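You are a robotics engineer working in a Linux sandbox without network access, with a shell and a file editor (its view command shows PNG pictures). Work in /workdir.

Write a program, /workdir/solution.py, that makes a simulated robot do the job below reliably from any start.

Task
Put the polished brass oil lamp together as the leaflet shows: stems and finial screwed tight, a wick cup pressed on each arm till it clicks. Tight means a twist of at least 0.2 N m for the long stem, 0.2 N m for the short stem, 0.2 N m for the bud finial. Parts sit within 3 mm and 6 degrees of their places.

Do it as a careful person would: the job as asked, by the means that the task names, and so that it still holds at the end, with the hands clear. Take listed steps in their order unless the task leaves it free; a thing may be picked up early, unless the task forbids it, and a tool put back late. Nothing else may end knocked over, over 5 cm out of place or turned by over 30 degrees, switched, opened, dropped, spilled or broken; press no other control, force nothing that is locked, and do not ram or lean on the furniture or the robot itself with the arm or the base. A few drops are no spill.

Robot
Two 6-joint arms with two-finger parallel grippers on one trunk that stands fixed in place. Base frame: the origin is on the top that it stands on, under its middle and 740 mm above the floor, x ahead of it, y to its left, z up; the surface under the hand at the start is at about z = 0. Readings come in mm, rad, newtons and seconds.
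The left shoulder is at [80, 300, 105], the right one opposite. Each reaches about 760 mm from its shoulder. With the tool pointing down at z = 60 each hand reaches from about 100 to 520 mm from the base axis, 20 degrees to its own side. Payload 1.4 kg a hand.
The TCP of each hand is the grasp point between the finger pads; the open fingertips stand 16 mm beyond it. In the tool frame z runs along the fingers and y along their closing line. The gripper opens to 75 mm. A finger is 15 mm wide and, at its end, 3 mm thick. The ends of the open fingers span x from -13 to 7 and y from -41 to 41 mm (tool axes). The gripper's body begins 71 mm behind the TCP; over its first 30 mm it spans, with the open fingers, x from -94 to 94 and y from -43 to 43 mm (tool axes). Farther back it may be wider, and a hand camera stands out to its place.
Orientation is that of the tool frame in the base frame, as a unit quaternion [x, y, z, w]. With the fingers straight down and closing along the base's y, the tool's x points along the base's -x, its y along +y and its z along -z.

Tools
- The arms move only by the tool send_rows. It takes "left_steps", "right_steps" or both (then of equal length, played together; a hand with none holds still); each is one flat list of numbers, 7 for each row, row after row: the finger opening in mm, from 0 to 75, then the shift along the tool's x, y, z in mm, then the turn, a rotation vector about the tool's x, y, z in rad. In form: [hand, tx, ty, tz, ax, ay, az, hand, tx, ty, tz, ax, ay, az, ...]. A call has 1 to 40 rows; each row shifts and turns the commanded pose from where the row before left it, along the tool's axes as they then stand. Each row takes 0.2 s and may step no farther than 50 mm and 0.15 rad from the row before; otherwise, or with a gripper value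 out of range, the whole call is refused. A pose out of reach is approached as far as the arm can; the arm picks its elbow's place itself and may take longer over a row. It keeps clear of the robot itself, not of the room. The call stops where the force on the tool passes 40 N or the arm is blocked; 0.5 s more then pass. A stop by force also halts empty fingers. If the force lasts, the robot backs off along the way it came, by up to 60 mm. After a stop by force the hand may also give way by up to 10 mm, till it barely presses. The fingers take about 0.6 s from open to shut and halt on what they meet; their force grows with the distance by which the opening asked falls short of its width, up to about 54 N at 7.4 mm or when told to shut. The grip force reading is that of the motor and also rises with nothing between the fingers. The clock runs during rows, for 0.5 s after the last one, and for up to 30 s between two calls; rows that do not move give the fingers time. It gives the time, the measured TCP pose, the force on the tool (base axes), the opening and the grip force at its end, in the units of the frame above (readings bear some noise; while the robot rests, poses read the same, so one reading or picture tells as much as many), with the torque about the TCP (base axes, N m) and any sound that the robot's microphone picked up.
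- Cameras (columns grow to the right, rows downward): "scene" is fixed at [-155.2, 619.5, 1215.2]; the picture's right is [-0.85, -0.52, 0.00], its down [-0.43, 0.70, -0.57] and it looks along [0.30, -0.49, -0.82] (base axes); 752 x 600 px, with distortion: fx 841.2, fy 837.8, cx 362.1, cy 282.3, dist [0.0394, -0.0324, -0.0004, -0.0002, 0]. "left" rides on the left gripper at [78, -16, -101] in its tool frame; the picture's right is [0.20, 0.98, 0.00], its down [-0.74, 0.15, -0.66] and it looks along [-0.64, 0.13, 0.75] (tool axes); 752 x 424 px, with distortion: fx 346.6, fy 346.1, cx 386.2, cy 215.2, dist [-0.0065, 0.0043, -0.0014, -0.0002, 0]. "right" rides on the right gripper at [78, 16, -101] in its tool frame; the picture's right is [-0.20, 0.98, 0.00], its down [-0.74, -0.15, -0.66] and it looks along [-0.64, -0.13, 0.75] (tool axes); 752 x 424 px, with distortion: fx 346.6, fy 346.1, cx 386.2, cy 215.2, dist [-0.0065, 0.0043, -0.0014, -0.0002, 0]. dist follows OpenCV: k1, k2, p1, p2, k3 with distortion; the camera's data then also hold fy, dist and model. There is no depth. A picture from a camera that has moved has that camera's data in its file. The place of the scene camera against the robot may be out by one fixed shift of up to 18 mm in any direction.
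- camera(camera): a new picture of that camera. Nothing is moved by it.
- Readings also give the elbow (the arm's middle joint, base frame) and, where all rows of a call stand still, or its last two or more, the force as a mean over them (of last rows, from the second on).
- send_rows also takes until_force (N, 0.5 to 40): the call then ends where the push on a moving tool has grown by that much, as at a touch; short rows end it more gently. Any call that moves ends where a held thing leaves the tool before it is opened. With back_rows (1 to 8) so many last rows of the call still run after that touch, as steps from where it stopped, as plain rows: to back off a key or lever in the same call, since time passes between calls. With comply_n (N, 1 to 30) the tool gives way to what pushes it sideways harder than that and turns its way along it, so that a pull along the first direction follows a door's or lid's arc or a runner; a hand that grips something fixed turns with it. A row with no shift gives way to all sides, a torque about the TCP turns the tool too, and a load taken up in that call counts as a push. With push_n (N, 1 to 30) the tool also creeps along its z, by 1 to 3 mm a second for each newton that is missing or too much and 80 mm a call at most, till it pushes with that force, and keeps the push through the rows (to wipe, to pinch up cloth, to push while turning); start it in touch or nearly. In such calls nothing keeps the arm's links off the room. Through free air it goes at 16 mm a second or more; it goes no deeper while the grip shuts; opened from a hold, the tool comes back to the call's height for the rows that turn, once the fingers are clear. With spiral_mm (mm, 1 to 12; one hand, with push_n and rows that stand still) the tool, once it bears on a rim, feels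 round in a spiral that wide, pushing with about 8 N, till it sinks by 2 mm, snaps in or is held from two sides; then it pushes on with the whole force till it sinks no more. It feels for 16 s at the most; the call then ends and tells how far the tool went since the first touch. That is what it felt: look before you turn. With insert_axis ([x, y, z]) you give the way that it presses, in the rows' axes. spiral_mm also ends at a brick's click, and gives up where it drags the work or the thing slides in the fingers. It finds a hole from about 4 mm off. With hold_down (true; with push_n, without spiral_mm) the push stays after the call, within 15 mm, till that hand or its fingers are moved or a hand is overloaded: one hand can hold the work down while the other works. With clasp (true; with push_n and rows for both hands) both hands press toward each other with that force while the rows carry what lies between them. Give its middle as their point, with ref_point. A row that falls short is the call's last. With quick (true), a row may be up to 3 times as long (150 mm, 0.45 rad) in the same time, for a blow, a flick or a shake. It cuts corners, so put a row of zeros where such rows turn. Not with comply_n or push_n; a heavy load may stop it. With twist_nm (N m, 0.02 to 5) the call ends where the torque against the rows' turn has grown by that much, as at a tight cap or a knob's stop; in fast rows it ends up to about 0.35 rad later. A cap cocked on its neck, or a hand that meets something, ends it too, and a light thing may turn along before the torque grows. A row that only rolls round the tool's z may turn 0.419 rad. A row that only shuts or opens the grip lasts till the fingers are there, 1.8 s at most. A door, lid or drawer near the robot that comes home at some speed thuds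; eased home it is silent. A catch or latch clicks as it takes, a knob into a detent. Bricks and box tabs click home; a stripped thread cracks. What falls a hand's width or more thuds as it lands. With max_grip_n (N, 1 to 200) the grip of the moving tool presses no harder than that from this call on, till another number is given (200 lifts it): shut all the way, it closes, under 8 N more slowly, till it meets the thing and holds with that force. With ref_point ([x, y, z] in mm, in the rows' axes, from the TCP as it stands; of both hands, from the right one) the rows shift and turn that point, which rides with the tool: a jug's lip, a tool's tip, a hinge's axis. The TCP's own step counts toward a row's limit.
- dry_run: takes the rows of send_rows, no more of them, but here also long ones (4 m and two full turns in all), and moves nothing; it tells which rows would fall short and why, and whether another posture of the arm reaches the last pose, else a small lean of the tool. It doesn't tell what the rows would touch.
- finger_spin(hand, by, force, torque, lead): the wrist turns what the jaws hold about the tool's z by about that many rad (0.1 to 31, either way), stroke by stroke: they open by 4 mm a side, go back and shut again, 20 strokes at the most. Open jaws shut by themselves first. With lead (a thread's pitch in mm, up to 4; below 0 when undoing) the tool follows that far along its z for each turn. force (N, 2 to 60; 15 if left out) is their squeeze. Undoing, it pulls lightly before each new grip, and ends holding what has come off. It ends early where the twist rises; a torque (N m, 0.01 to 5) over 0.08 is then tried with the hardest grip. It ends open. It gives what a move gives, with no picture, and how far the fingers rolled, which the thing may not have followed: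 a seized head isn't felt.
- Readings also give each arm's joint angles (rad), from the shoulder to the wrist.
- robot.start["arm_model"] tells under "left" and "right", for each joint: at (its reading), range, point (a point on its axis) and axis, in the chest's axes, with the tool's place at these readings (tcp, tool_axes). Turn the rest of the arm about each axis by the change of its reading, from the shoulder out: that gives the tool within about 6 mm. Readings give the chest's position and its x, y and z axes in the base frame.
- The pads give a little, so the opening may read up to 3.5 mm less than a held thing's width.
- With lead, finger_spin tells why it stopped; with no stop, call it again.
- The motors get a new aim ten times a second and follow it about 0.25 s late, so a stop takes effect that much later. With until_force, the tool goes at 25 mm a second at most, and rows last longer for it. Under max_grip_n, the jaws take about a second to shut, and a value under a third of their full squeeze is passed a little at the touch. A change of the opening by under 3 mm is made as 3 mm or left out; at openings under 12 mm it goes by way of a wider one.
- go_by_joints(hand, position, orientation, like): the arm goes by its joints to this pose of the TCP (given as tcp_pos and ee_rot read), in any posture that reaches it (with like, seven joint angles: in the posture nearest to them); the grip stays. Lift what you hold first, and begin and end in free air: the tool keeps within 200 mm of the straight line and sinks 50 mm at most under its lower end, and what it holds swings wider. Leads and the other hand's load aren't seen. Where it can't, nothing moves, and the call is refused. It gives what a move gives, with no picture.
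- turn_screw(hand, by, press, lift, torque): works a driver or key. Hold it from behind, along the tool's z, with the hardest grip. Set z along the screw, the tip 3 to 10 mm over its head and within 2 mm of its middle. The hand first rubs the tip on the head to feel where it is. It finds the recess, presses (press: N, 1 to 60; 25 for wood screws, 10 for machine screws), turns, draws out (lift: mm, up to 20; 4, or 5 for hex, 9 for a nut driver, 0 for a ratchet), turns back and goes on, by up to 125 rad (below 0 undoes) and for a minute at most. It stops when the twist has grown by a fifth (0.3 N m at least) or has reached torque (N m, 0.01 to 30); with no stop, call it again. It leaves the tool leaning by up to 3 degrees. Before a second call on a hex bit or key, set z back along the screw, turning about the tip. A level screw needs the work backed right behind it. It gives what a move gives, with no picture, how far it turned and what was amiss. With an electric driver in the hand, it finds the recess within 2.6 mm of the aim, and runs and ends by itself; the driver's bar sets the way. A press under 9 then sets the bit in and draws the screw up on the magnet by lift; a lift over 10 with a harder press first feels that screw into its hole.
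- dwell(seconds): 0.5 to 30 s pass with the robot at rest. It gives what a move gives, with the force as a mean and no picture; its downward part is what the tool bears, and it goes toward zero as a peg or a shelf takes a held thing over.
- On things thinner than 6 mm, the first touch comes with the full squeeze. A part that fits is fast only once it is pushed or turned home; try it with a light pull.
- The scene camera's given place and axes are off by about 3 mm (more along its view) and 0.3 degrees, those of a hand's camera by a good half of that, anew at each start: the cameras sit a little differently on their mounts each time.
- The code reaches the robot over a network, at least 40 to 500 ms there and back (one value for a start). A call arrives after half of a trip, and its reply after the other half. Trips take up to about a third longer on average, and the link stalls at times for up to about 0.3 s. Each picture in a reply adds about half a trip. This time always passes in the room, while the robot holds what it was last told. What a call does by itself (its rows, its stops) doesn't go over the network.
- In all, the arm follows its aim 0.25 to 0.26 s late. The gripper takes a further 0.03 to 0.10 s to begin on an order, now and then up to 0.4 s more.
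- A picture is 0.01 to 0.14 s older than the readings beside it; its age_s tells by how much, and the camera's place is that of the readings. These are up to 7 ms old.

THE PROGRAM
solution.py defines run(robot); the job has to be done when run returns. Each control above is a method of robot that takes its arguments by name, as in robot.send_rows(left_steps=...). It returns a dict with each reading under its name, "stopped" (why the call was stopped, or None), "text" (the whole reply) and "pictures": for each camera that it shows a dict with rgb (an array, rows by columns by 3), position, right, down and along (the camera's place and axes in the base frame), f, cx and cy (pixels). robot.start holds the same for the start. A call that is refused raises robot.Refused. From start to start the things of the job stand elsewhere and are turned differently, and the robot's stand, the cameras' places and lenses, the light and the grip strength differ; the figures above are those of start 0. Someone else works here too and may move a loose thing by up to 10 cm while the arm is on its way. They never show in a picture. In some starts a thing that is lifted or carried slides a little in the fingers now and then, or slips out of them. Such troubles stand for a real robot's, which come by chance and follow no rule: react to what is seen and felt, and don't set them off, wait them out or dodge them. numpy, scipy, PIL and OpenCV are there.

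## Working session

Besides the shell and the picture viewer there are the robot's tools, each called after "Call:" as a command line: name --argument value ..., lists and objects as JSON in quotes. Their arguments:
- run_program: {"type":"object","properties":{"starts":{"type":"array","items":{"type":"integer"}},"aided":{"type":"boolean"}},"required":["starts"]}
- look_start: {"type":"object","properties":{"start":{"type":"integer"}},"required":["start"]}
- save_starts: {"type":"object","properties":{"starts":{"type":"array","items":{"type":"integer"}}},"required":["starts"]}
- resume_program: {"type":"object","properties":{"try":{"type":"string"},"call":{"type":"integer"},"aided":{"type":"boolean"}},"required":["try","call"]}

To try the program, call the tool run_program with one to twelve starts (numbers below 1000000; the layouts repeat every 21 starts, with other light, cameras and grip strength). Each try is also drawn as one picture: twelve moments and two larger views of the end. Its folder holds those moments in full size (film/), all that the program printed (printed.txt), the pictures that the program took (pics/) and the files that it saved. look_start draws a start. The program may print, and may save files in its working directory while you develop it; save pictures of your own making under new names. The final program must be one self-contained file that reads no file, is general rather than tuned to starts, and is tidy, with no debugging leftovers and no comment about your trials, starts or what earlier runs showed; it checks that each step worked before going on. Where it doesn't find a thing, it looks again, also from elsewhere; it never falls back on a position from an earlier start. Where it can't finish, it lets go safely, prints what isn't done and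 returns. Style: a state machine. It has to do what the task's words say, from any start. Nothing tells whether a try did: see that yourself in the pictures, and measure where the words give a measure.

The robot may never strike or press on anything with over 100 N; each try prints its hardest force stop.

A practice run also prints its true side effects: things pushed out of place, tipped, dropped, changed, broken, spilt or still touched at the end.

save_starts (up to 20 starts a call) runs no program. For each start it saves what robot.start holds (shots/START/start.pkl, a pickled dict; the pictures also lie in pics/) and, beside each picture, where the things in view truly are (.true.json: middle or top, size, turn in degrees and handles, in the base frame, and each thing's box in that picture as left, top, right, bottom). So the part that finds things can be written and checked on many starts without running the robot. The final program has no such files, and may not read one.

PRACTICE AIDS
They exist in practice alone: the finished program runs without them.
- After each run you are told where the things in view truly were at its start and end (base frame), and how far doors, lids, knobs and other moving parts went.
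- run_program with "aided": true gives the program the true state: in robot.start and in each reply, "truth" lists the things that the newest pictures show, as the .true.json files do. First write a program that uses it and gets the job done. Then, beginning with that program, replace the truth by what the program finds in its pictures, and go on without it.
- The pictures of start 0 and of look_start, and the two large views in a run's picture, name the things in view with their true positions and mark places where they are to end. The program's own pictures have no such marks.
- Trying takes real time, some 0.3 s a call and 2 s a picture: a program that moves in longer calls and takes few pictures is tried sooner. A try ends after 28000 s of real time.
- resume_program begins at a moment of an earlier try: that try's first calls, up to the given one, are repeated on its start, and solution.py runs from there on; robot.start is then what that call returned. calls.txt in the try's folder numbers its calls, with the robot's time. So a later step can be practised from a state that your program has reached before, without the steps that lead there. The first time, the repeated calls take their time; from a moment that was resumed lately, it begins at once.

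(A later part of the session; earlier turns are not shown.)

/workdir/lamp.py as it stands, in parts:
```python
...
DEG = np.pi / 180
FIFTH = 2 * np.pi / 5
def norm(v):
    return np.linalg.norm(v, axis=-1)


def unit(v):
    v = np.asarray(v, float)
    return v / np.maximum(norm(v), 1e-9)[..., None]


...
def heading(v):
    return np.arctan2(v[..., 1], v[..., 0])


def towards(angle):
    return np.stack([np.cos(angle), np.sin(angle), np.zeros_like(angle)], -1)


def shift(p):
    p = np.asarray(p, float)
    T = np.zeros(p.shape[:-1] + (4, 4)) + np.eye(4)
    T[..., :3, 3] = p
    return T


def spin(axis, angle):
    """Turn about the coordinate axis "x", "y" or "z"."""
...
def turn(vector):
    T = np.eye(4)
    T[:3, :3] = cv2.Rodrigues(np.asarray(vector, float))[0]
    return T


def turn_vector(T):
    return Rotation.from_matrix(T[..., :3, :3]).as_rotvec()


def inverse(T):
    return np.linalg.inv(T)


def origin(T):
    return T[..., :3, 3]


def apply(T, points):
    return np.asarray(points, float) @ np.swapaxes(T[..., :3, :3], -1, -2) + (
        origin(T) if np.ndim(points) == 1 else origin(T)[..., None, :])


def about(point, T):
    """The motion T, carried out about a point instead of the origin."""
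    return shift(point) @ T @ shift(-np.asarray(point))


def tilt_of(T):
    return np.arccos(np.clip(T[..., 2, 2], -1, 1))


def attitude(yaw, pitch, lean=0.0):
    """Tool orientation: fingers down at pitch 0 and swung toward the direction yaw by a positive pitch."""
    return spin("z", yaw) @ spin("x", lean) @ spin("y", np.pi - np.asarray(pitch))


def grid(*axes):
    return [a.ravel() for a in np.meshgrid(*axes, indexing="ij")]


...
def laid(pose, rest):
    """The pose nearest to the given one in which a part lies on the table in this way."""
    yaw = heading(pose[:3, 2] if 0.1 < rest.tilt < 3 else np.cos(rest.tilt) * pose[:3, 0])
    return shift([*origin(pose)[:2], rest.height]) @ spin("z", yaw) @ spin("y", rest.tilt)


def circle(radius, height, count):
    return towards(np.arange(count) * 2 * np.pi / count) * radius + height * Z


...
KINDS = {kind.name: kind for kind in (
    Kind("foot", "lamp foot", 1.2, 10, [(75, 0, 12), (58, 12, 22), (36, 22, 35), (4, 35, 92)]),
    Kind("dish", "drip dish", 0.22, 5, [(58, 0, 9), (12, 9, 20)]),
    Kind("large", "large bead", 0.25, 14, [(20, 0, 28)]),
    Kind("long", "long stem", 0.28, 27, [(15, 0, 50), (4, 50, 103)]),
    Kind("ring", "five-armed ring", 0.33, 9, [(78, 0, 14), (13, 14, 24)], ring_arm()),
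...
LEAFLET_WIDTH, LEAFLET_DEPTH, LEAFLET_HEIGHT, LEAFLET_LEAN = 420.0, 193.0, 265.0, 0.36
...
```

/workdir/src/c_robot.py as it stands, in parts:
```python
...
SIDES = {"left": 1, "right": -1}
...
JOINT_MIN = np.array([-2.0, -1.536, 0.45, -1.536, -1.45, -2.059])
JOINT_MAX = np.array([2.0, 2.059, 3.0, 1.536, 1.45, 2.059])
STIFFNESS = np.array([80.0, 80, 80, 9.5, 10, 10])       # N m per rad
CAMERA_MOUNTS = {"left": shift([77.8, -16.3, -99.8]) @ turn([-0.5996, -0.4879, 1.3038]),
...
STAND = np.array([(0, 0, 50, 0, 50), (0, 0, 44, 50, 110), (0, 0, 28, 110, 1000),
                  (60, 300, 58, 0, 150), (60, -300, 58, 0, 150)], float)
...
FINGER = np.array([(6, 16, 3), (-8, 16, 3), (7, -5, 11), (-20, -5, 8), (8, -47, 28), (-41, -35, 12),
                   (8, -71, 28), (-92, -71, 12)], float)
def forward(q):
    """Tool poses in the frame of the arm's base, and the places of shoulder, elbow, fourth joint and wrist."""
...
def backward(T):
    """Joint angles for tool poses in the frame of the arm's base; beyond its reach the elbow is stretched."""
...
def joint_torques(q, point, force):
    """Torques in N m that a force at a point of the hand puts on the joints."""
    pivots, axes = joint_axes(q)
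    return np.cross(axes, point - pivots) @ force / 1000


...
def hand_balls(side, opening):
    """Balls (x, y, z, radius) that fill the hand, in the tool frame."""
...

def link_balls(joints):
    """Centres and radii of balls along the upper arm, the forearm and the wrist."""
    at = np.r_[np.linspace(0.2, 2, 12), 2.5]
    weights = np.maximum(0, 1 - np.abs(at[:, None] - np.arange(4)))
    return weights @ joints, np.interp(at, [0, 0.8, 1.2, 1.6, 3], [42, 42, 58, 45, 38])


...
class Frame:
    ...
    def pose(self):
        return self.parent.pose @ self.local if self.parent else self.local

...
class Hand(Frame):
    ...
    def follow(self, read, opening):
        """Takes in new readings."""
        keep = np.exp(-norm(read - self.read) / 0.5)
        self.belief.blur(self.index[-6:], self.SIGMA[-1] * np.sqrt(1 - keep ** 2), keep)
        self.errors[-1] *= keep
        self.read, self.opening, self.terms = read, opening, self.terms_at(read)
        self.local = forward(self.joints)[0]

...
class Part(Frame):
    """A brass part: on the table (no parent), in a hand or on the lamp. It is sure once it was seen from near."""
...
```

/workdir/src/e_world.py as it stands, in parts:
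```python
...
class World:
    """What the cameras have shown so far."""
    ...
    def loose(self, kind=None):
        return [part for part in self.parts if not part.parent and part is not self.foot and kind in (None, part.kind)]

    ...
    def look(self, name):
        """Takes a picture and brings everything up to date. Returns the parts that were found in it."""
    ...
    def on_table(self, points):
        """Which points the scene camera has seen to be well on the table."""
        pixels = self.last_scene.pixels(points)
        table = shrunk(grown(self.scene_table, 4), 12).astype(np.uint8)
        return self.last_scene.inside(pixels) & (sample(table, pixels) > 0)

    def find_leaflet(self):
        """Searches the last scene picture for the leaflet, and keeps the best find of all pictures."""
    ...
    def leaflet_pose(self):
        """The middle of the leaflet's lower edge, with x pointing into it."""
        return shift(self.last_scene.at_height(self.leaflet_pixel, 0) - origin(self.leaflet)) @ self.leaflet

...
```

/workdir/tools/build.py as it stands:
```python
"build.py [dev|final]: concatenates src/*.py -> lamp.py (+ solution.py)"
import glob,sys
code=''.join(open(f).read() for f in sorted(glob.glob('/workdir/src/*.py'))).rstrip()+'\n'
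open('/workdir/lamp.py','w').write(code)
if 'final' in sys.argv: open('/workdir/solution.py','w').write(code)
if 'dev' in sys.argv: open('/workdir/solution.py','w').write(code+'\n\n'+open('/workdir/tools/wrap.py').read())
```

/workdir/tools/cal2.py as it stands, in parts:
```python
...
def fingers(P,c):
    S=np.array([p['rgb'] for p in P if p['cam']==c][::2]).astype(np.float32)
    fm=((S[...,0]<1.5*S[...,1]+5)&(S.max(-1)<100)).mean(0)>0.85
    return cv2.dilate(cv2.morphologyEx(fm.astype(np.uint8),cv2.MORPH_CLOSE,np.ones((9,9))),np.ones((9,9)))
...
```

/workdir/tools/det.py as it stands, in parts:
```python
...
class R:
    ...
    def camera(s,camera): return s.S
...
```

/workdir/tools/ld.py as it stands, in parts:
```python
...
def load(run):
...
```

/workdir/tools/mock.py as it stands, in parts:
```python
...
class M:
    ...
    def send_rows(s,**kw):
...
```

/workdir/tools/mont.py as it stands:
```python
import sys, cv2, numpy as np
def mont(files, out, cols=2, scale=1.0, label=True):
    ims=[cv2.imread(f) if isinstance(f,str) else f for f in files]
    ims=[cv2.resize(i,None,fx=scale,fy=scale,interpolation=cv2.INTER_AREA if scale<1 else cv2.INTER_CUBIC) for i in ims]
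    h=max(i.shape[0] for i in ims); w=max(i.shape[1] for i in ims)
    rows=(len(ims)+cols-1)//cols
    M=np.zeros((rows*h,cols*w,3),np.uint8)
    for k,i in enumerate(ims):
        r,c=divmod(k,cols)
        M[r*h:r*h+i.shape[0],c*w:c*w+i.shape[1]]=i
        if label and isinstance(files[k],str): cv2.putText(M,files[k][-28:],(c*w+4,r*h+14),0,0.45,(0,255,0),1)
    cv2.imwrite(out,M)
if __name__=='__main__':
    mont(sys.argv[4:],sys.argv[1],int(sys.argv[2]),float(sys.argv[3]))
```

```bash
cd /workdir && cat > src/f_arm.py <<'E'
# ------------------------------------------------------------------------------------------------------ motion

class Trouble(Exception):
    """A step did not go as planned."""


class Slipped(Trouble):
    """The held part has left the fingers."""


def part_balls(kind):
    """Balls (x, y, z, radius) that fill a part."""
    balls = []
    for radius, bottom, top in kind.cylinders:
        if radius > 25:
            size = (top - bottom) / 2 + 3
            balls += [(*p, size) for p in circle(radius - size + 2, (bottom + top) / 2, 18)]
            balls += [(*p, size) for p in circle(radius / 2, (bottom + top) / 2, 8)]
        else:
            count = int((top - bottom) / 18) + 1
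            balls += [(0, 0, bottom + (top - bottom) * (i + 0.5) / count, radius) for i in range(count)]
    return np.array(balls)


def part_cylinders(kind, pose):
    """Upright cylinders (x, y, radius, bottom, top) round a part."""
    if tilt_of(pose) < 0.2:
        return [(*origin(pose)[:2], r, pose[2, 3] + bottom, pose[2, 3] + top) for r, bottom, top in kind.cylinders]
    balls = part_balls(kind)
    return [(x, y, r, z - r, z + r) for (x, y, z), r in zip(apply(pose, balls[:, :3]), balls[:, 3] + 1)]


def distances(points, others):
    return np.sqrt(np.abs((points ** 2).sum(-1)[..., None] - 2 * points @ others.T + (others ** 2).sum(-1)))


class Room:
    """The obstacles that one arm has to keep clear of, as they stand now."""

    def __init__(self, arm, without=(), alone=False):
        world, self.arm = arm.world, arm
        self.things = np.array([c for part in world.parts if part not in without and part is not arm.load
                                for c in part_cylinders(part.kind, part.pose)]
                               + [(x, y, 30, 0, 30 if world.foot else 95) for x, y, _ in world.leads]).reshape(-1, 5)
        self.to_leaflet = inverse(world.leaflet_pose())
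        self.other = None if alone else arm.other.balls(arm.other.hand.read, arm.other.opening, arm.other.load)

    def clearance(self, q, opening, load=None, low=False):
        """Least distance to any obstacle for each set of joint angles. With low, fingers may touch the table."""
        if len(q) > 200:
            return np.concatenate([self.clearance(q[i:i + 200], opening, load, low) for i in range(0, len(q), 200)])
        centres, radii = self.arm.balls(q, opening, load)

        def from_cylinders(cylinders):
            across = distances(centres[..., :2], cylinders[:, :2]) - cylinders[:, 2]
            up = np.maximum(cylinders[:, 3] - centres[..., 2:], centres[..., 2:] - cylinders[:, 4])
            return np.where((across > 0) & (up > 0), np.hypot(across, up), np.maximum(across, up)).min(-1, initial=500)

        table, stand = centres[..., 2].copy(), from_cylinders(STAND) - 8
        table[:, LINK_BALLS:LINK_BALLS + 28] += 40 * low
        stand[:, :UPPER_ARM_BALLS] = 500
        own = norm(centres[:, LINK_BALLS:, None] - centres[:, None, :UPPER_ARM_BALLS]) - radii[:UPPER_ARM_BALLS]
        stand[:, LINK_BALLS:] = np.minimum(stand[:, LINK_BALLS:], own.min(-1))
        x, y, z = np.moveaxis(apply(self.to_leaflet, centres), -1, 0)
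        leaflet = np.max([(LEAFLET_LEAN * z - x - 8) / np.hypot(1, LEAFLET_LEAN), np.abs(y) - LEAFLET_WIDTH / 2 - 15,
                          z - LEAFLET_HEIGHT - 10, x - LEAFLET_DEPTH], 0)
        gaps = np.min([from_cylinders(self.things), table, stand, leaflet], 0)
        if self.other:
            gaps = np.minimum(gaps, (distances(centres, self.other[0]) - self.other[1]).min(-1) - 15)
        return (gaps - radii).min(-1)

    def route(self, start, goal, rng):
        """Joint angles of the corners of a free path: the straight one, or the shortest over random postures."""
        arm = self.arm
        ends = np.array([start, goal])
        at_ends = self.clearance(ends, arm.opening, arm.load)

        def free(q):
            needed = (at_ends - 2 + 35 * distances(q, ends)).min(1, initial=25)
            return self.clearance(q, arm.opening, arm.load) > needed

        def line_free(a, b):
            return free(np.linspace(a, b, 2 + int(norm((b - a) * JOINT_REACH) / 14))).all()

        if line_free(start, goal):
            return [goal]
        for count in (300, 1200):
            between = start + rng.uniform(-0.1, 1.1, (count, 1)) * (goal - start)
            poses = arm.pose_at(between)
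            swing = between[:, 0] + rng.normal(0, 0.3, count)
            places = origin(arm.hand.parent.pose) + towards(swing) * rng.uniform(200, 450, (count, 1))
            nodes = np.vstack([
                between + rng.normal(0, 0.25, (count, 6)),
                arm.solve(shift(rng.normal(0, 50, (count, 3)) + 50 * Z) @ poses),
                arm.solve(shift(places + rng.uniform(80, 400, (count, 1)) * Z) @ attitude(swing, rng.uniform(0.2, 1.3, count)))])
            nodes = rng.permutation(nodes[slack(nodes) > 0.03])[:count]
            nodes = np.vstack([ends, nodes[free(nodes)][:count // 3]])
            cost = distances(nodes * JOINT_REACH, nodes * JOINT_REACH) + 20
            checked = {}
            for _ in range(2 * count):
                before = dijkstra(cost, indices=1, return_predecessors=True)[1]
                if before[0] < 0:
                    break
                path = [0]
                while path[-1] != 1:
                    path.append(before[path[-1]])
                for a, b in zip(path, path[1:]):
                    if (a, b) not in checked:
                        checked[a, b] = line_free(nodes[a], nodes[b])
                    if not checked[a, b]:
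                        cost[a, b] = cost[b, a] = 0
                        break
                else:
                    return list(nodes[path[1:]])
        raise Trouble("there is no free path")


def slack(q):
    """How far joint angles are from their nearest limit."""
    return (np.minimum(q - JOINT_MIN, JOINT_MAX - q)).min(-1)


class Arm:
    """Moves one arm. Joint angles are those of the readings, poses are true ones as far as they are known."""

    def __init__(self, robot, world, side):
        self.robot, self.world, self.side, self.hand = robot, world, side, world.hands[side]
        self.rng = np.random.default_rng(0)
        self.other = self.load = None
        self.push = np.zeros(3)         # force that the hand is to put on what it touches
        self.read(robot.start)
        self.opening = self.width
        self._restart()

    def read(self, reply):
        self.reply = reply
        q = np.array(reply[self.side + "_joint angles"])[[0, 1, 3, 4, 5, 6]] - (0, 0, 0, 0, np.pi / 2, 0)
        q[[0, 4, 5]] *= -SIDES[self.side]
        self.width = reply[self.side + "_gripper_width"]
        self.force = np.array(reply[self.side + "_contact_force"])
        self.torque = np.array(reply[self.side + "_wrist_torque"])
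        self.hand.follow(q, round(self.width))

    def _restart(self):
        """Goes on from a command that equals the readings."""
        self.goal = self.sent = self.hand.read
        self.bias = np.zeros(6)

    def solve(self, pose):
        return backward(inverse(self.hand.parent.pose) @ pose) - self.hand.joints + self.hand.read

    def pose_at(self, q):
        return self.hand.parent.pose @ forward(q + self.hand.joints - self.hand.read)[0]

    @property
    def aim(self):
        return self.pose_at(self.goal)

    def balls(self, q, opening, load):
        """Centres and radii of balls that fill the links, the hand and its load."""
        base = self.hand.parent.pose
        tool, joints = forward(q + self.hand.joints - self.hand.read)
        links, link_radii = link_balls(joints)
        balls = hand_balls(self.side, round(self.width if load else opening))
        if load:
            carried = part_balls(load.kind)
            balls = np.vstack([balls, np.c_[apply(load.local, carried[:, :3]), carried[:, 3]]])
        return apply(base, np.concatenate([links, apply(tool, balls[:, :3])], -2)), np.r_[link_radii, balls[:, 3]]

    def give(self, q, force):
        """How far the soft joints have to be commanded beyond q for the hand to exert a force."""
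        return joint_torques(q, origin(forward(q)[0]), force) / STIFFNESS

    def carry(self, part):
        self.load, self.hand.mass = part, part.kind.mass if part else 0.0

    def send(self, path, **options):
        """Runs through joint angles, one row for each. Returns whether a stop asked for in options came."""
        force = self.push + 9.81 * self.hand.mass * Z
        commands = [self.sent]
        for q in path:
            q = np.clip(q + self.bias + self.give(q, force), JOINT_MIN, JOINT_MAX)
            step = inverse(forward(commands[-1])[0]) @ forward(q)[0]
            count = 1 + int(max(norm(origin(step)) / 42, norm(turn_vector(step)) / 0.13))
            commands += list(np.linspace(commands[-1], q, count + 1)[1:])
        poses = forward(np.array(commands))[0]
        steps = inverse(poses[:-1]) @ poses[1:]
        rows = np.c_[np.full(len(steps), self.opening), origin(steps), turn_vector(steps)]
        self.goal, self.sent = path[-1], commands[-1]
        for first in range(0, len(rows), 40):
            reply = self.robot.send_rows(**{self.side + "_steps": rows[first:first + 40].ravel().tolist()}, **options)
            self.read(reply)
            self.other.read(reply)
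            short = [key for key in reply if "out of reach" in key]
            if reply["stopped"] or short:
                return self._stopped(reply["stopped"] or short[0], bool(options) and not short)
        if self.load and self.width < 6:
            raise Slipped(f"the {self.load.kind.title} slipped out of the fingers")
        return False

    def _stopped(self, reason, expected):
        if "now the measured" not in self.reply["text"]:
            reply = self.robot.go_by_joints(hand=self.side, position=list(self.reply[self.side + "_tcp_pos"]),
                                            orientation=list(self.reply[self.side + "_ee_rot"]),
                                            like=list(self.reply[self.side + "_joint angles"]))
            self.read(reply)
        self._restart()
        if "left the tool" in reason:
            raise Slipped(f"the {self.load.kind.title if self.load else 'part'} slipped out of the fingers")
        if not expected:
            raise Trouble(reason)
        return True

    def line(self, pose, step=12.0, swing=0.08, **options):
        """Goes straight to a pose."""
        start = self.aim
        move, twist = origin(pose) - origin(start), turn_vector(pose @ inverse(start))
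        count = 1 + int(max(norm(move) / step, norm(twist) / swing))
        return self.through([shift(move * s) @ about(origin(start), turn(twist * s)) @ start
                             for s in np.arange(1, count + 1) / count], **options)

    def through(self, poses, **options):
        path = self.solve(np.array(poses))
        if slack(path).min() < -0.01:
            raise Trouble("a pose is out of reach")
        return self.send(path, **options)

    def settle(self, tolerance=1.0, tries=6, point=(0, 0, 0)):
        """Makes up for friction and sag until a point of the hand is where it is meant to be."""
        for attempt in range(tries):
            if norm((apply(self.aim, point) - apply(self.hand.pose, point)) * (1, 1, 0.6)) < tolerance:
                break
            self.bias = np.clip(self.bias + (0.9 if attempt == 0 else 0.7) * (self.goal - self.hand.read), -0.06, 0.06)
            self.send([self.goal])

    def relax(self):
        """Takes the strain out of an arm that leans on something."""
        self.push, self.bias = np.zeros(3), np.zeros(6)
        self.send([self.hand.read])

    def grip(self, opening):
        if abs(opening - self.opening) > 2:
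            self.opening = opening
            self.send([self.goal])

    def swing_to(self, q):
        """Goes straight to joint angles, starting and ending gently."""
        share = np.linspace(0, 1, 9)[:, None]
        poses = forward(self.goal + share * (q - self.goal))[0]
        steps = inverse(poses[:-1]) @ poses[1:]
        count = 2 + int(max(norm(origin(steps)).sum() / 28, norm(turn_vector(steps)).sum() / 0.085))
        share = np.cumsum(np.minimum(np.minimum(np.arange(count), np.arange(count)[::-1]) + 1, 3))
        self.send(self.goal + (share / share[-1])[:, None] * (q - self.goal))

    def travel(self, pose):
        """Goes to a pose round all obstacles."""
        goal = self.solve(pose)
        if slack(goal) < -0.01:
            raise Trouble("a pose is out of reach")
        if norm(goal - self.goal) > 0.03:
            self.bias = self.bias * bool(self.load)
            for q in Room(self).route(self.goal, goal, self.rng):
                self.swing_to(q)

    def rest_pose(self, outward=25 * DEG):
        swing = outward * SIDES[self.side]
        return self.pose_at(backward(shift(210 * towards(swing) + 260 * Z) @ attitude(swing, 45 * DEG)))

    def park(self):
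        self.travel(self.rest_pose())


E
python - <<'E'
s=open('/workdir/src/c_robot.py').read()
s=s.replace("STIFFNESS =","JOINT_REACH = np.array([420.0, 420, 320, 220, 170, 100])  # about how far the hand goes for a rad of each joint\nSTIFFNESS =")
s=s.replace("def link_balls(joints):","LINK_BALLS, UPPER_ARM_BALLS = 13, 5\n\n\ndef link_balls(joints):").replace("np.linspace(0.2, 2, 12)","np.linspace(0.2, 2, LINK_BALLS - 1)")
open('/workdir/src/c_robot.py','w').write(s)
E
cat > src/g_plan.py <<'E'
# ---------------------------------------------------------------------------------------------------- planning

# Where a part is gripped when it stands and when it lies (height on its axis), the opening that this reads as,
# and the best pitch of the fingers against its axis.
Grip = namedtuple("Grip", "standing lying width pitch")
GRIPS = {
    "foot": Grip(55, 55, 7, 35), "dish": Grip(22, 15, 23.5, 35), "large": Grip(19, 13, 39.5, 35),
    "long": Grip(44, 6, 28.5, 62), "ring": Grip(26, 18, 24.5, 35), "small": Grip(18, 10, 28.5, 35),
    "short": Grip(36, 6, 26.5, 65), "star": Grip(23, 16, 23.5, 42), "finial": Grip(18, 6, 26.5, 68),
    "cup": Grip(20, 17, 35.3, 35),
}
PITCHES = np.arange(-175, 180, 10)
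STANDOFF = 42.0

# A seat on the lamp: the part's pose there, and how far above it the part comes free of the rod or peg.
Seat = namedtuple("Seat", "pose depth")
Grasp = namedtuple("Grasp", "cost arm pitch hold")      # hold: the pose of the part in the tool frame


def open_width(kind):
    return GRIPS[kind.name].width + 22


def strain(room, poses, opening, least, low=False):
    """Cost of passing through each row of tool poses: it grows near joint limits and obstacles."""
    q = room.arm.solve(poses)
    spare = slack(q).min(1)
    cost, reached = np.full(len(q), np.inf), spare > 0.04
    if reached.any():
        gap = room.clearance(q[reached].reshape(-1, 6), opening, None, low).reshape(-1, q.shape[1]).min(1)
        cost[reached] = np.where(gap > least, 3 * np.exp(-spare[reached] / 0.13) + 5 * np.exp(-gap / 10)
                                 + 0.15 * norm(q[reached, 0, 4:]), np.inf)
    return cost


def holds(kind, pitches, rest):
    """Poses of a resting part in the tool frame, for pitches of the fingers against its axis in degrees."""
    grip = GRIPS[kind.name]
    return inverse(shift((grip.standing if rest.tilt < 0.1 else grip.lying) * Z) @ attitude(0, np.asarray(pitches) * DEG))


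def rest_of(kind, pose):
    return min(kind.rests, key=lambda rest: abs(rest.tilt - tilt_of(pose)))


def grasp_poses(kind, pose, pitches=PITCHES):
    """Tool poses that grip a resting part with the fingertips clear of the table, and their pitches."""
    rest = rest_of(kind, pose)
    if 0.1 < rest.tilt < 3:
        spins = np.array([0, np.pi])
    elif kind.name == "ring":
        spins = sum(grid((np.arange(5) + 0.5) * FIFTH, [-0.15, 0, 0.15]))
    else:
        spins = np.arange(24) * 15 * DEG
    spins, pitches = grid(spins, pitches)
    poses = laid(pose, rest) @ spin("z", spins) @ inverse(holds(kind, pitches, rest))
    down = poses[:, 2, 2] < -np.cos(56 * DEG)
    poses, pitches = poses[down], pitches[down]
    lowest = apply(poses, np.c_[FINGER[:, 0], 0 * FINGER[:, 0], FINGER[:, 1]])[..., 2].min(1)
    return poses @ shift(np.maximum(0, 1 - lowest)[:, None] / poses[:, 2, 2:3] * Z), pitches


def with_standoff(poses):
    return np.stack([poses, shift(STANDOFF * Z) @ poses], 1)


def grasps(room, kind, pose):
    """The best way for an arm to pick up a resting part, for each pitch that allows it."""
    poses, pitches = grasp_poses(kind, pose)
    cost = strain(room, with_standoff(poses), open_width(kind), 2, low=True)
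    best = [np.argmin(np.where(pitches == pitch, cost, np.inf)) for pitch in np.unique(pitches[np.isfinite(cost)])]
    return [Grasp(cost[i], room.arm, pitches[i], inverse(poses[i]) @ pose) for i in best]


def best_fitting(room, kind, hold, seat, keyed):
    """Cost and pose of the part on its seat, turned about its axis as suits the arm best."""
    spins = np.arange(5) * FIFTH if keyed else np.arange(45) * 8 * DEG
    poses = seat.pose @ spin("z", spins)
    stages = [shift(height * Z) for height in (0, seat.depth + 25)] + [spin("z", -55 * DEG)] * kind.screwed
    tools = poses[:, None] @ np.array(stages) @ inverse(hold)
    cost = strain(room, tools, GRIPS[kind.name].width + 14, -3 if kind.name != "cup" else 0)
    if kind.name == "cup":
        for i in np.flatnonzero(np.isfinite(cost)):
            q = room.arm.solve(tools[i, 0])
            cost[i] += 20 * max(0, -slack(q + room.arm.give(q, -32 * Z)))
    return cost.min(), poses[cost.argmin()]


def fitting_costs(arms, kind, seats):
    """For each arm and pitch that can bring a part to one of the seats, how hard that is."""
    costs = {}
    for arm in arms:
        room = Room(arm, alone=True)
        for pitch in PITCHES[(PITCHES > 10) & (PITCHES < (90 if kind.screwed else 60))]:
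            cost = min(best_fitting(room, kind, holds(kind, pitch, kind.usual_rest), seat, False)[0] for seat in seats)
            if np.isfinite(cost):
                costs[arm, pitch] = cost + ((pitch - GRIPS[kind.name].pitch) / 15) ** 2
    return costs


def direct_grasps(rooms, kind, pose, costs):
    """The grasps after which a part can be fitted without being put down again, the best first."""
    found = [grasp._replace(cost=grasp.cost + costs[grasp.arm, grasp.pitch] - min(costs.values()))
             for room in rooms for grasp in grasps(room, kind, pose) if (grasp.arm, grasp.pitch) in costs]
    return sorted(found, key=lambda grasp: grasp.cost)


def segment_distance(points, a, b):
    along = np.clip((points - a) @ (b - a) / max((b - a) @ (b - a), 1e-6), 0, 1)
    return norm((points - a - along[..., None] * (b - a))[..., :2])


def free_spots(world, part, lane):
    """Places on the table where a part is out of the way of the others and of the lane that the lamp needs."""
    spots = np.stack(grid(np.arange(140, 540, 25), np.arange(-550, 551, 25), [0]), -1).astype(float)
    gap = np.min([segment_distance(spots, a, b) - 95 for a, b in zip(lane, lane[1:])]
                 + [norm((spots - other.centre)[:, :2]) - other.kind.size / 2 for other in world.loose() if other is not part]
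                 + [norm((spots - lead)[:, :2]) - 40 for lead in world.leads]
                 + [norm(spots[:, :2] - post[:2]) - 130 for post in STAND]
                 + [-apply(inverse(world.leaflet_pose()), spots)[:, 0]], 0) - part.kind.size / 2
    good = (gap > 25) & world.on_table(spots)
    return spots[good], gap[good]


def resting_poses(kind, spots, rest):
    """A part resting at each spot, turned in every direction: one row of poses for a spot."""
    yaws, signs = grid(np.arange(16) * np.pi / 8, [1, -1] if 0.1 < rest.tilt < 3 else [1])
    poses = spin("z", yaws) @ spin("y", signs * rest.tilt)
    return shift(spots[:, None] + rest.height * Z - poses[:, :3, 2] * (1, 1, 0) * kind.height / 2) @ poses


def best_put_down(world, arm, part, hold, lane, costs):
    """Cost and pose for putting a held part down: near by, or, given fitting costs, ready for a direct grasp."""
    kind = part.kind
    rooms = [Room(each, [part], alone=True) for each in (arm, arm.other)]
    spots, gaps = free_spots(world, part, lane)
    poses, rough = [], []
    for rest in kind.rests:
        rows = resting_poses(kind, spots, rest)
        poses.append(rows.reshape(-1, 4, 4))
        cost = np.repeat(norm(spots - part.centre) / 300 + 3 * np.exp(-gaps / 30) + (rest is not kind.usual_rest), rows.shape[1])
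        if costs:
            spare = np.max([slack(each.solve(with_standoff(poses[-1] @ flip @ inverse(holds(kind, pitch, rest))))).min(1)
                            - 0.1 * (extra - min(costs.values()))
                            for (each, pitch), extra in costs.items() for flip in spin("z", np.array([0, np.pi]))], 0)
            cost += 3 * np.exp(-np.maximum(spare, -0.3) / 0.13)
        rough.append(cost)
    poses, rough = np.concatenate(poses), np.concatenate(rough)
    tools = with_standoff(poses @ inverse(hold))
    spare = slack(arm.solve(tools)).min(1)
    usable = np.flatnonzero((spare > 0.06) & (tools[:, 0, 2, 2] < -np.cos(57 * DEG)))
    order = usable[np.argsort((rough + 3 * np.exp(-np.maximum(spare, 0) / 0.13))[usable])][:400]
    cost = rough[order] + strain(rooms[0], tools[order], open_width(kind), 4, low=True)
    best = (np.inf, None)
    for i in np.argsort(cost)[:12 if costs else 1]:
        if costs and cost[i] < best[0]:
            cost[i] += min([grasp.cost for grasp in direct_grasps(rooms, kind, poses[order[i]], costs)] + [10])
        if cost[i] < best[0]:
            best = (cost[i], poses[order[i]])
    return best


def view_poses(arm, point, distance, elevation, beyond):
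    """Costs and tool poses from which the hand's camera sees a point, that many rad beyond the fingertips."""
    bearing = heading(point - origin(arm.hand.parent.pose))
    yaw, down, far = grid(np.arange(-75, 76, 25) * DEG, elevation + np.arange(-24, 25, 8) * DEG,
                          distance * np.array([0.85, 1, 1.2, 1.5, 1.9]))
    tools = attitude(bearing + yaw, 52 * DEG - beyond - down)
    sight = tools[:, :3, :3] @ apply(spin("y", beyond), unit(-origin(arm.hand.camera.local)))
    tools = shift(point - sight * far[:, None] - apply(tools, origin(arm.hand.camera.local))) @ tools
    cost = strain(Room(arm), tools[:, None], arm.opening, 22)
    behind_post = [segment_distance(0 * Z, point * (1, 1, 0), eye * (1, 1, 0)) < 60 for eye in point - sight * far[:, None]]
    return cost + 4 * np.abs(np.log(far / distance)) + 3 * np.abs(down - elevation) + 5 * np.array(behind_post), tools


E
python tools/build.py; cat > tools/fake.py <<'E'
"a World filled from the truth of a saved start"
from det import *
def fake(n):
    S=pickle.load(open(f'/workdir/shots/{n}/start.pkl','rb')); r=R(S); r.start=S; W=World(r); A=[Arm(r,W,s) for s in SIDES]; A[0].other,A[1].other=A[1],A[0]
    W._discover=lambda p:[]; W.look('scene'); W.find_leaflet(); return W,A
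E
cat > /tmp/t.py <<'E'
import sys; sys.path.insert(0,'/workdir/tools')
from fake import *
W,A=fake(0)
ST=[('dish',34,91),('large',54,91),('long',86,91),('ring',132,185),('small',156,185),('short',180,185),('star',214,245),('finial',240,245)]
for x,y in ((240,0),(270,0),(300,0),(330,0),(360,0),(300,50),(300,100),(260,100)):
    W.parts=[]; W.foot=Part(W.belief,KINDS['foot'],shift([x,y,0]),[1]*6); W.parts.append(W.foot); o=f'{x},{y}: '; t=time.time()
    for n,z,top in ST:
        c=fitting_costs(A,KINDS[n],[Seat(shift([x,y,z]),top-z)]); o+=n[:3]+' '+'/'.join(f"{min([v for k,v in c.items() if k[0] is a]+[99]):.1f}" for a in A)+' '
        if (x,y)==(300,0): print('   ',n,{f'{k[0].side[0]}{k[1]}':round(float(v),1) for k,v in c.items()})
        W.parts.append(Part(W.belief,KINDS[n],shift([x,y,z-4*KINDS[n].screwed]),[1]*6))
    print(o,round(time.time()-t,1)); o='    cups '
    for a in range(-180,180,18):
        c=fitting_costs(A,KINDS['cup'],[Seat(shift([x,y,146]+68*towards(a*DEG)),7)]); k=min(c,key=c.get) if c else None; o+=f'{a}:{k[0].side[0]}{k[1]}={c[k]:.1f} ' if c else f'{a}:-- '
    print(o)
E
python /tmp/t.py
```

```text
240,0: dis 2.9/2.9 lar 1.2/1.2 lon 4.1/4.1 rin 1.6/1.6 sma 2.1/2.1 sho 2.9/2.9 sta 1.8/1.8 fin 2.3/2.3  0.1
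    cups -180:l45=3.9 -162:r35=3.3 -144:r35=3.2 -126:r35=3.2 -108:r35=3.2 -90:r35=3.3 -72:r35=3.4 -54:r45=3.7 -36:r45=4.6 -18:r55=8.2 0:-- 18:l55=8.2 36:l45=4.6 54:l45=3.7 72:l35=3.4 90:l35=3.3 108:l35=3.2 126:l35=3.2 144:l35=3.2 162:l35=3.3 
270,0: dis 2.9/2.9 lar 1.2/1.2 lon 4.1/4.1 rin 1.6/1.6 sma 2.1/2.1 sho 2.9/2.9 sta 1.7/1.7 fin 2.3/2.3  0.1
    cups -180:l35=3.4 -162:r35=3.3 -144:r35=3.2 -126:r35=3.2 -108:r35=3.2 -90:r35=3.3 -72:r45=3.4 -54:r45=3.7 -36:r45=5.2 -18:-- 0:-- 18:-- 36:l45=5.2 54:l45=3.7 72:l45=3.4 90:l35=3.3 108:l35=3.2 126:l35=3.2 144:l35=3.2 162:l35=3.3 
    dish {'l15': 5.1, 'l25': 3.5, 'l35': 2.9, 'l45': 3.0, 'l55': 4.1, 'r15': 5.1, 'r25': 3.5, 'r35': 2.9, 'r45': 3.0, 'r55': 4.1}
    large {'l15': 3.2, 'l25': 1.7, 'l35': 1.2, 'l45': 1.5, 'l55': 2.7, 'r15': 3.2, 'r25': 1.7, 'r35': 1.2, 'r45': 1.5, 'r55': 2.7}
    long {'l15': 14.9, 'l25': 11.1, 'l35': 8.0, 'l45': 5.8, 'l55': 4.5, 'l65': 4.0, 'l75': 4.5, 'r15': 15.0, 'r25': 11.1, 'r35': 8.0, 'r45': 5.8, 'r55': 4.5, 'r65': 4.0, 'r75': 4.5}
    ring {'l25': 2.9, 'l35': 1.6, 'l45': 1.9, 'l55': 3.2, 'r25': 2.9, 'r35': 1.6, 'r45': 1.9, 'r55': 3.2}
    small {'l25': 3.2, 'l35': 2.1, 'l45': 2.3, 'l55': 3.4, 'r25': 3.2, 'r35': 2.1, 'r45': 2.3, 'r55': 3.4}
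    short {'l25': 10.9, 'l35': 7.3, 'l45': 4.8, 'l55': 3.4, 'l65': 2.9, 'l75': 3.3, 'l85': 4.5, 'r25': 10.9, 'r35': 7.3, 'r45': 4.8, 'r55': 3.4, 'r65': 2.9, 'r75': 3.3, 'r85': 4.5}
    star {'l35': 2.9, 'l45': 1.8, 'l55': 2.2, 'r35': 2.9, 'r45': 1.8, 'r55': 2.2}
    finial {'l35': 8.7, 'l45': 5.3, 'l55': 3.3, 'l65': 2.3, 'l75': 2.4, 'l85': 3.4, 'r35': 8.7, 'r45': 5.3, 'r55': 3.3, 'r65': 2.3, 'r75': 2.4, 'r85': 3.4}
300,0: dis 2.9/2.9 lar 1.2/1.2 lon 4.0/4.0 rin 1.6/1.6 sma 2.1/2.1 sho 2.9/2.9 sta 1.8/1.8 fin 2.3/2.3  0.1
    cups -180:l35=3.4 -162:r35=3.2 -144:r35=3.2 -126:r35=3.2 -108:r35=3.2 -90:r35=3.3 -72:r45=3.4 -54:r45=3.8 -36:r55=6.0 -18:-- 0:-- 18:-- 36:l55=6.0 54:l45=3.8 72:l45=3.4 90:l35=3.3 108:l35=3.2 126:l35=3.2 144:l35=3.2 162:l35=3.2 
330,0: dis 2.9/2.9 lar 1.2/1.2 lon 4.0/4.0 rin 1.6/1.6 sma 2.1/2.1 sho 2.9/2.9 sta 1.7/1.7 fin 2.3/2.3  0.1
    cups -180:l35=3.3 -162:r35=3.2 -144:r35=3.2 -126:r35=3.2 -108:r35=3.2 -90:r35=3.3 -72:r45=3.4 -54:r45=3.9 -36:r55=6.2 -18:-- 0:-- 18:-- 36:l55=6.2 54:l45=3.9 72:l45=3.4 90:l35=3.3 108:l35=3.2 126:l35=3.2 144:l35=3.2 162:l35=3.2 
360,0: dis 2.9/2.9 lar 1.2/1.2 lon 4.0/4.0 rin 1.6/1.6 sma 2.1/2.1 sho 2.9/2.9 sta 1.8/1.8 fin 2.3/2.3  0.1
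    cups -180:r35=3.3 -162:r35=3.2 -144:r35=3.2 -126:r35=3.2 -108:r35=3.2 -90:r35=3.3 -72:r45=3.5 -54:r45=4.1 -36:r55=7.0 -18:-- 0:-- 18:-- 36:l55=7.0 54:l45=4.1 72:l45=3.5 90:l35=3.3 108:l35=3.2 126:l35=3.2 144:l35=3.2 162:l35=3.2 
300,50: dis 2.9/2.9 lar 1.2/1.2 lon 4.1/4.0 rin 1.6/1.6 sma 2.1/2.1 sho 2.9/2.9 sta 1.8/1.8 fin 2.3/2.3  0.1
    cups -180:l35=3.3 -162:r35=3.3 -144:r35=3.2 -126:r35=3.2 -108:r35=3.2 -90:r35=3.3 -72:r45=3.4 -54:r45=3.7 -36:r55=5.1 -18:-- 0:-- 18:-- 36:l55=6.8 54:l45=4.1 72:l45=3.5 90:l35=3.4 108:l35=3.2 126:l35=3.2 144:l35=3.2 162:l35=3.2 
300,100: dis 2.9/2.9 lar 1.2/1.2 lon 4.3/4.0 rin 1.6/1.7 sma 2.1/2.2 sho 2.9/2.9 sta 1.8/1.9 fin 2.3/2.3  0.1
    cups -180:l35=3.3 -162:r35=3.3 -144:r35=3.2 -126:r35=3.2 -108:r35=3.2 -90:r35=3.2 -72:r45=3.4 -54:r45=3.6 -36:r55=4.8 -18:-- 0:-- 18:-- 36:-- 54:l45=5.2 72:l45=3.7 90:l45=3.5 108:l35=3.3 126:l35=3.2 144:l35=3.2 162:l35=3.2 
260,100: dis 2.9/2.9 lar 1.2/1.2 lon 4.4/4.0 rin 1.6/1.7 sma 2.2/2.2 sho 2.9/2.9 sta 1.8/1.8 fin 2.3/2.3  0.1
    cups -180:l35=3.4 -162:r35=3.3 -144:r35=3.2 -126:r35=3.2 -108:r35=3.2 -90:r35=3.2 -72:r35=3.3 -54:r45=3.5 -36:r45=4.3 -18:r55=6.9 0:-- 18:-- 36:-- 54:l45=4.8 72:l45=3.7 90:l45=3.5 108:l35=3.3 126:l35=3.3 144:l35=3.2 162:l35=3.3 
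```

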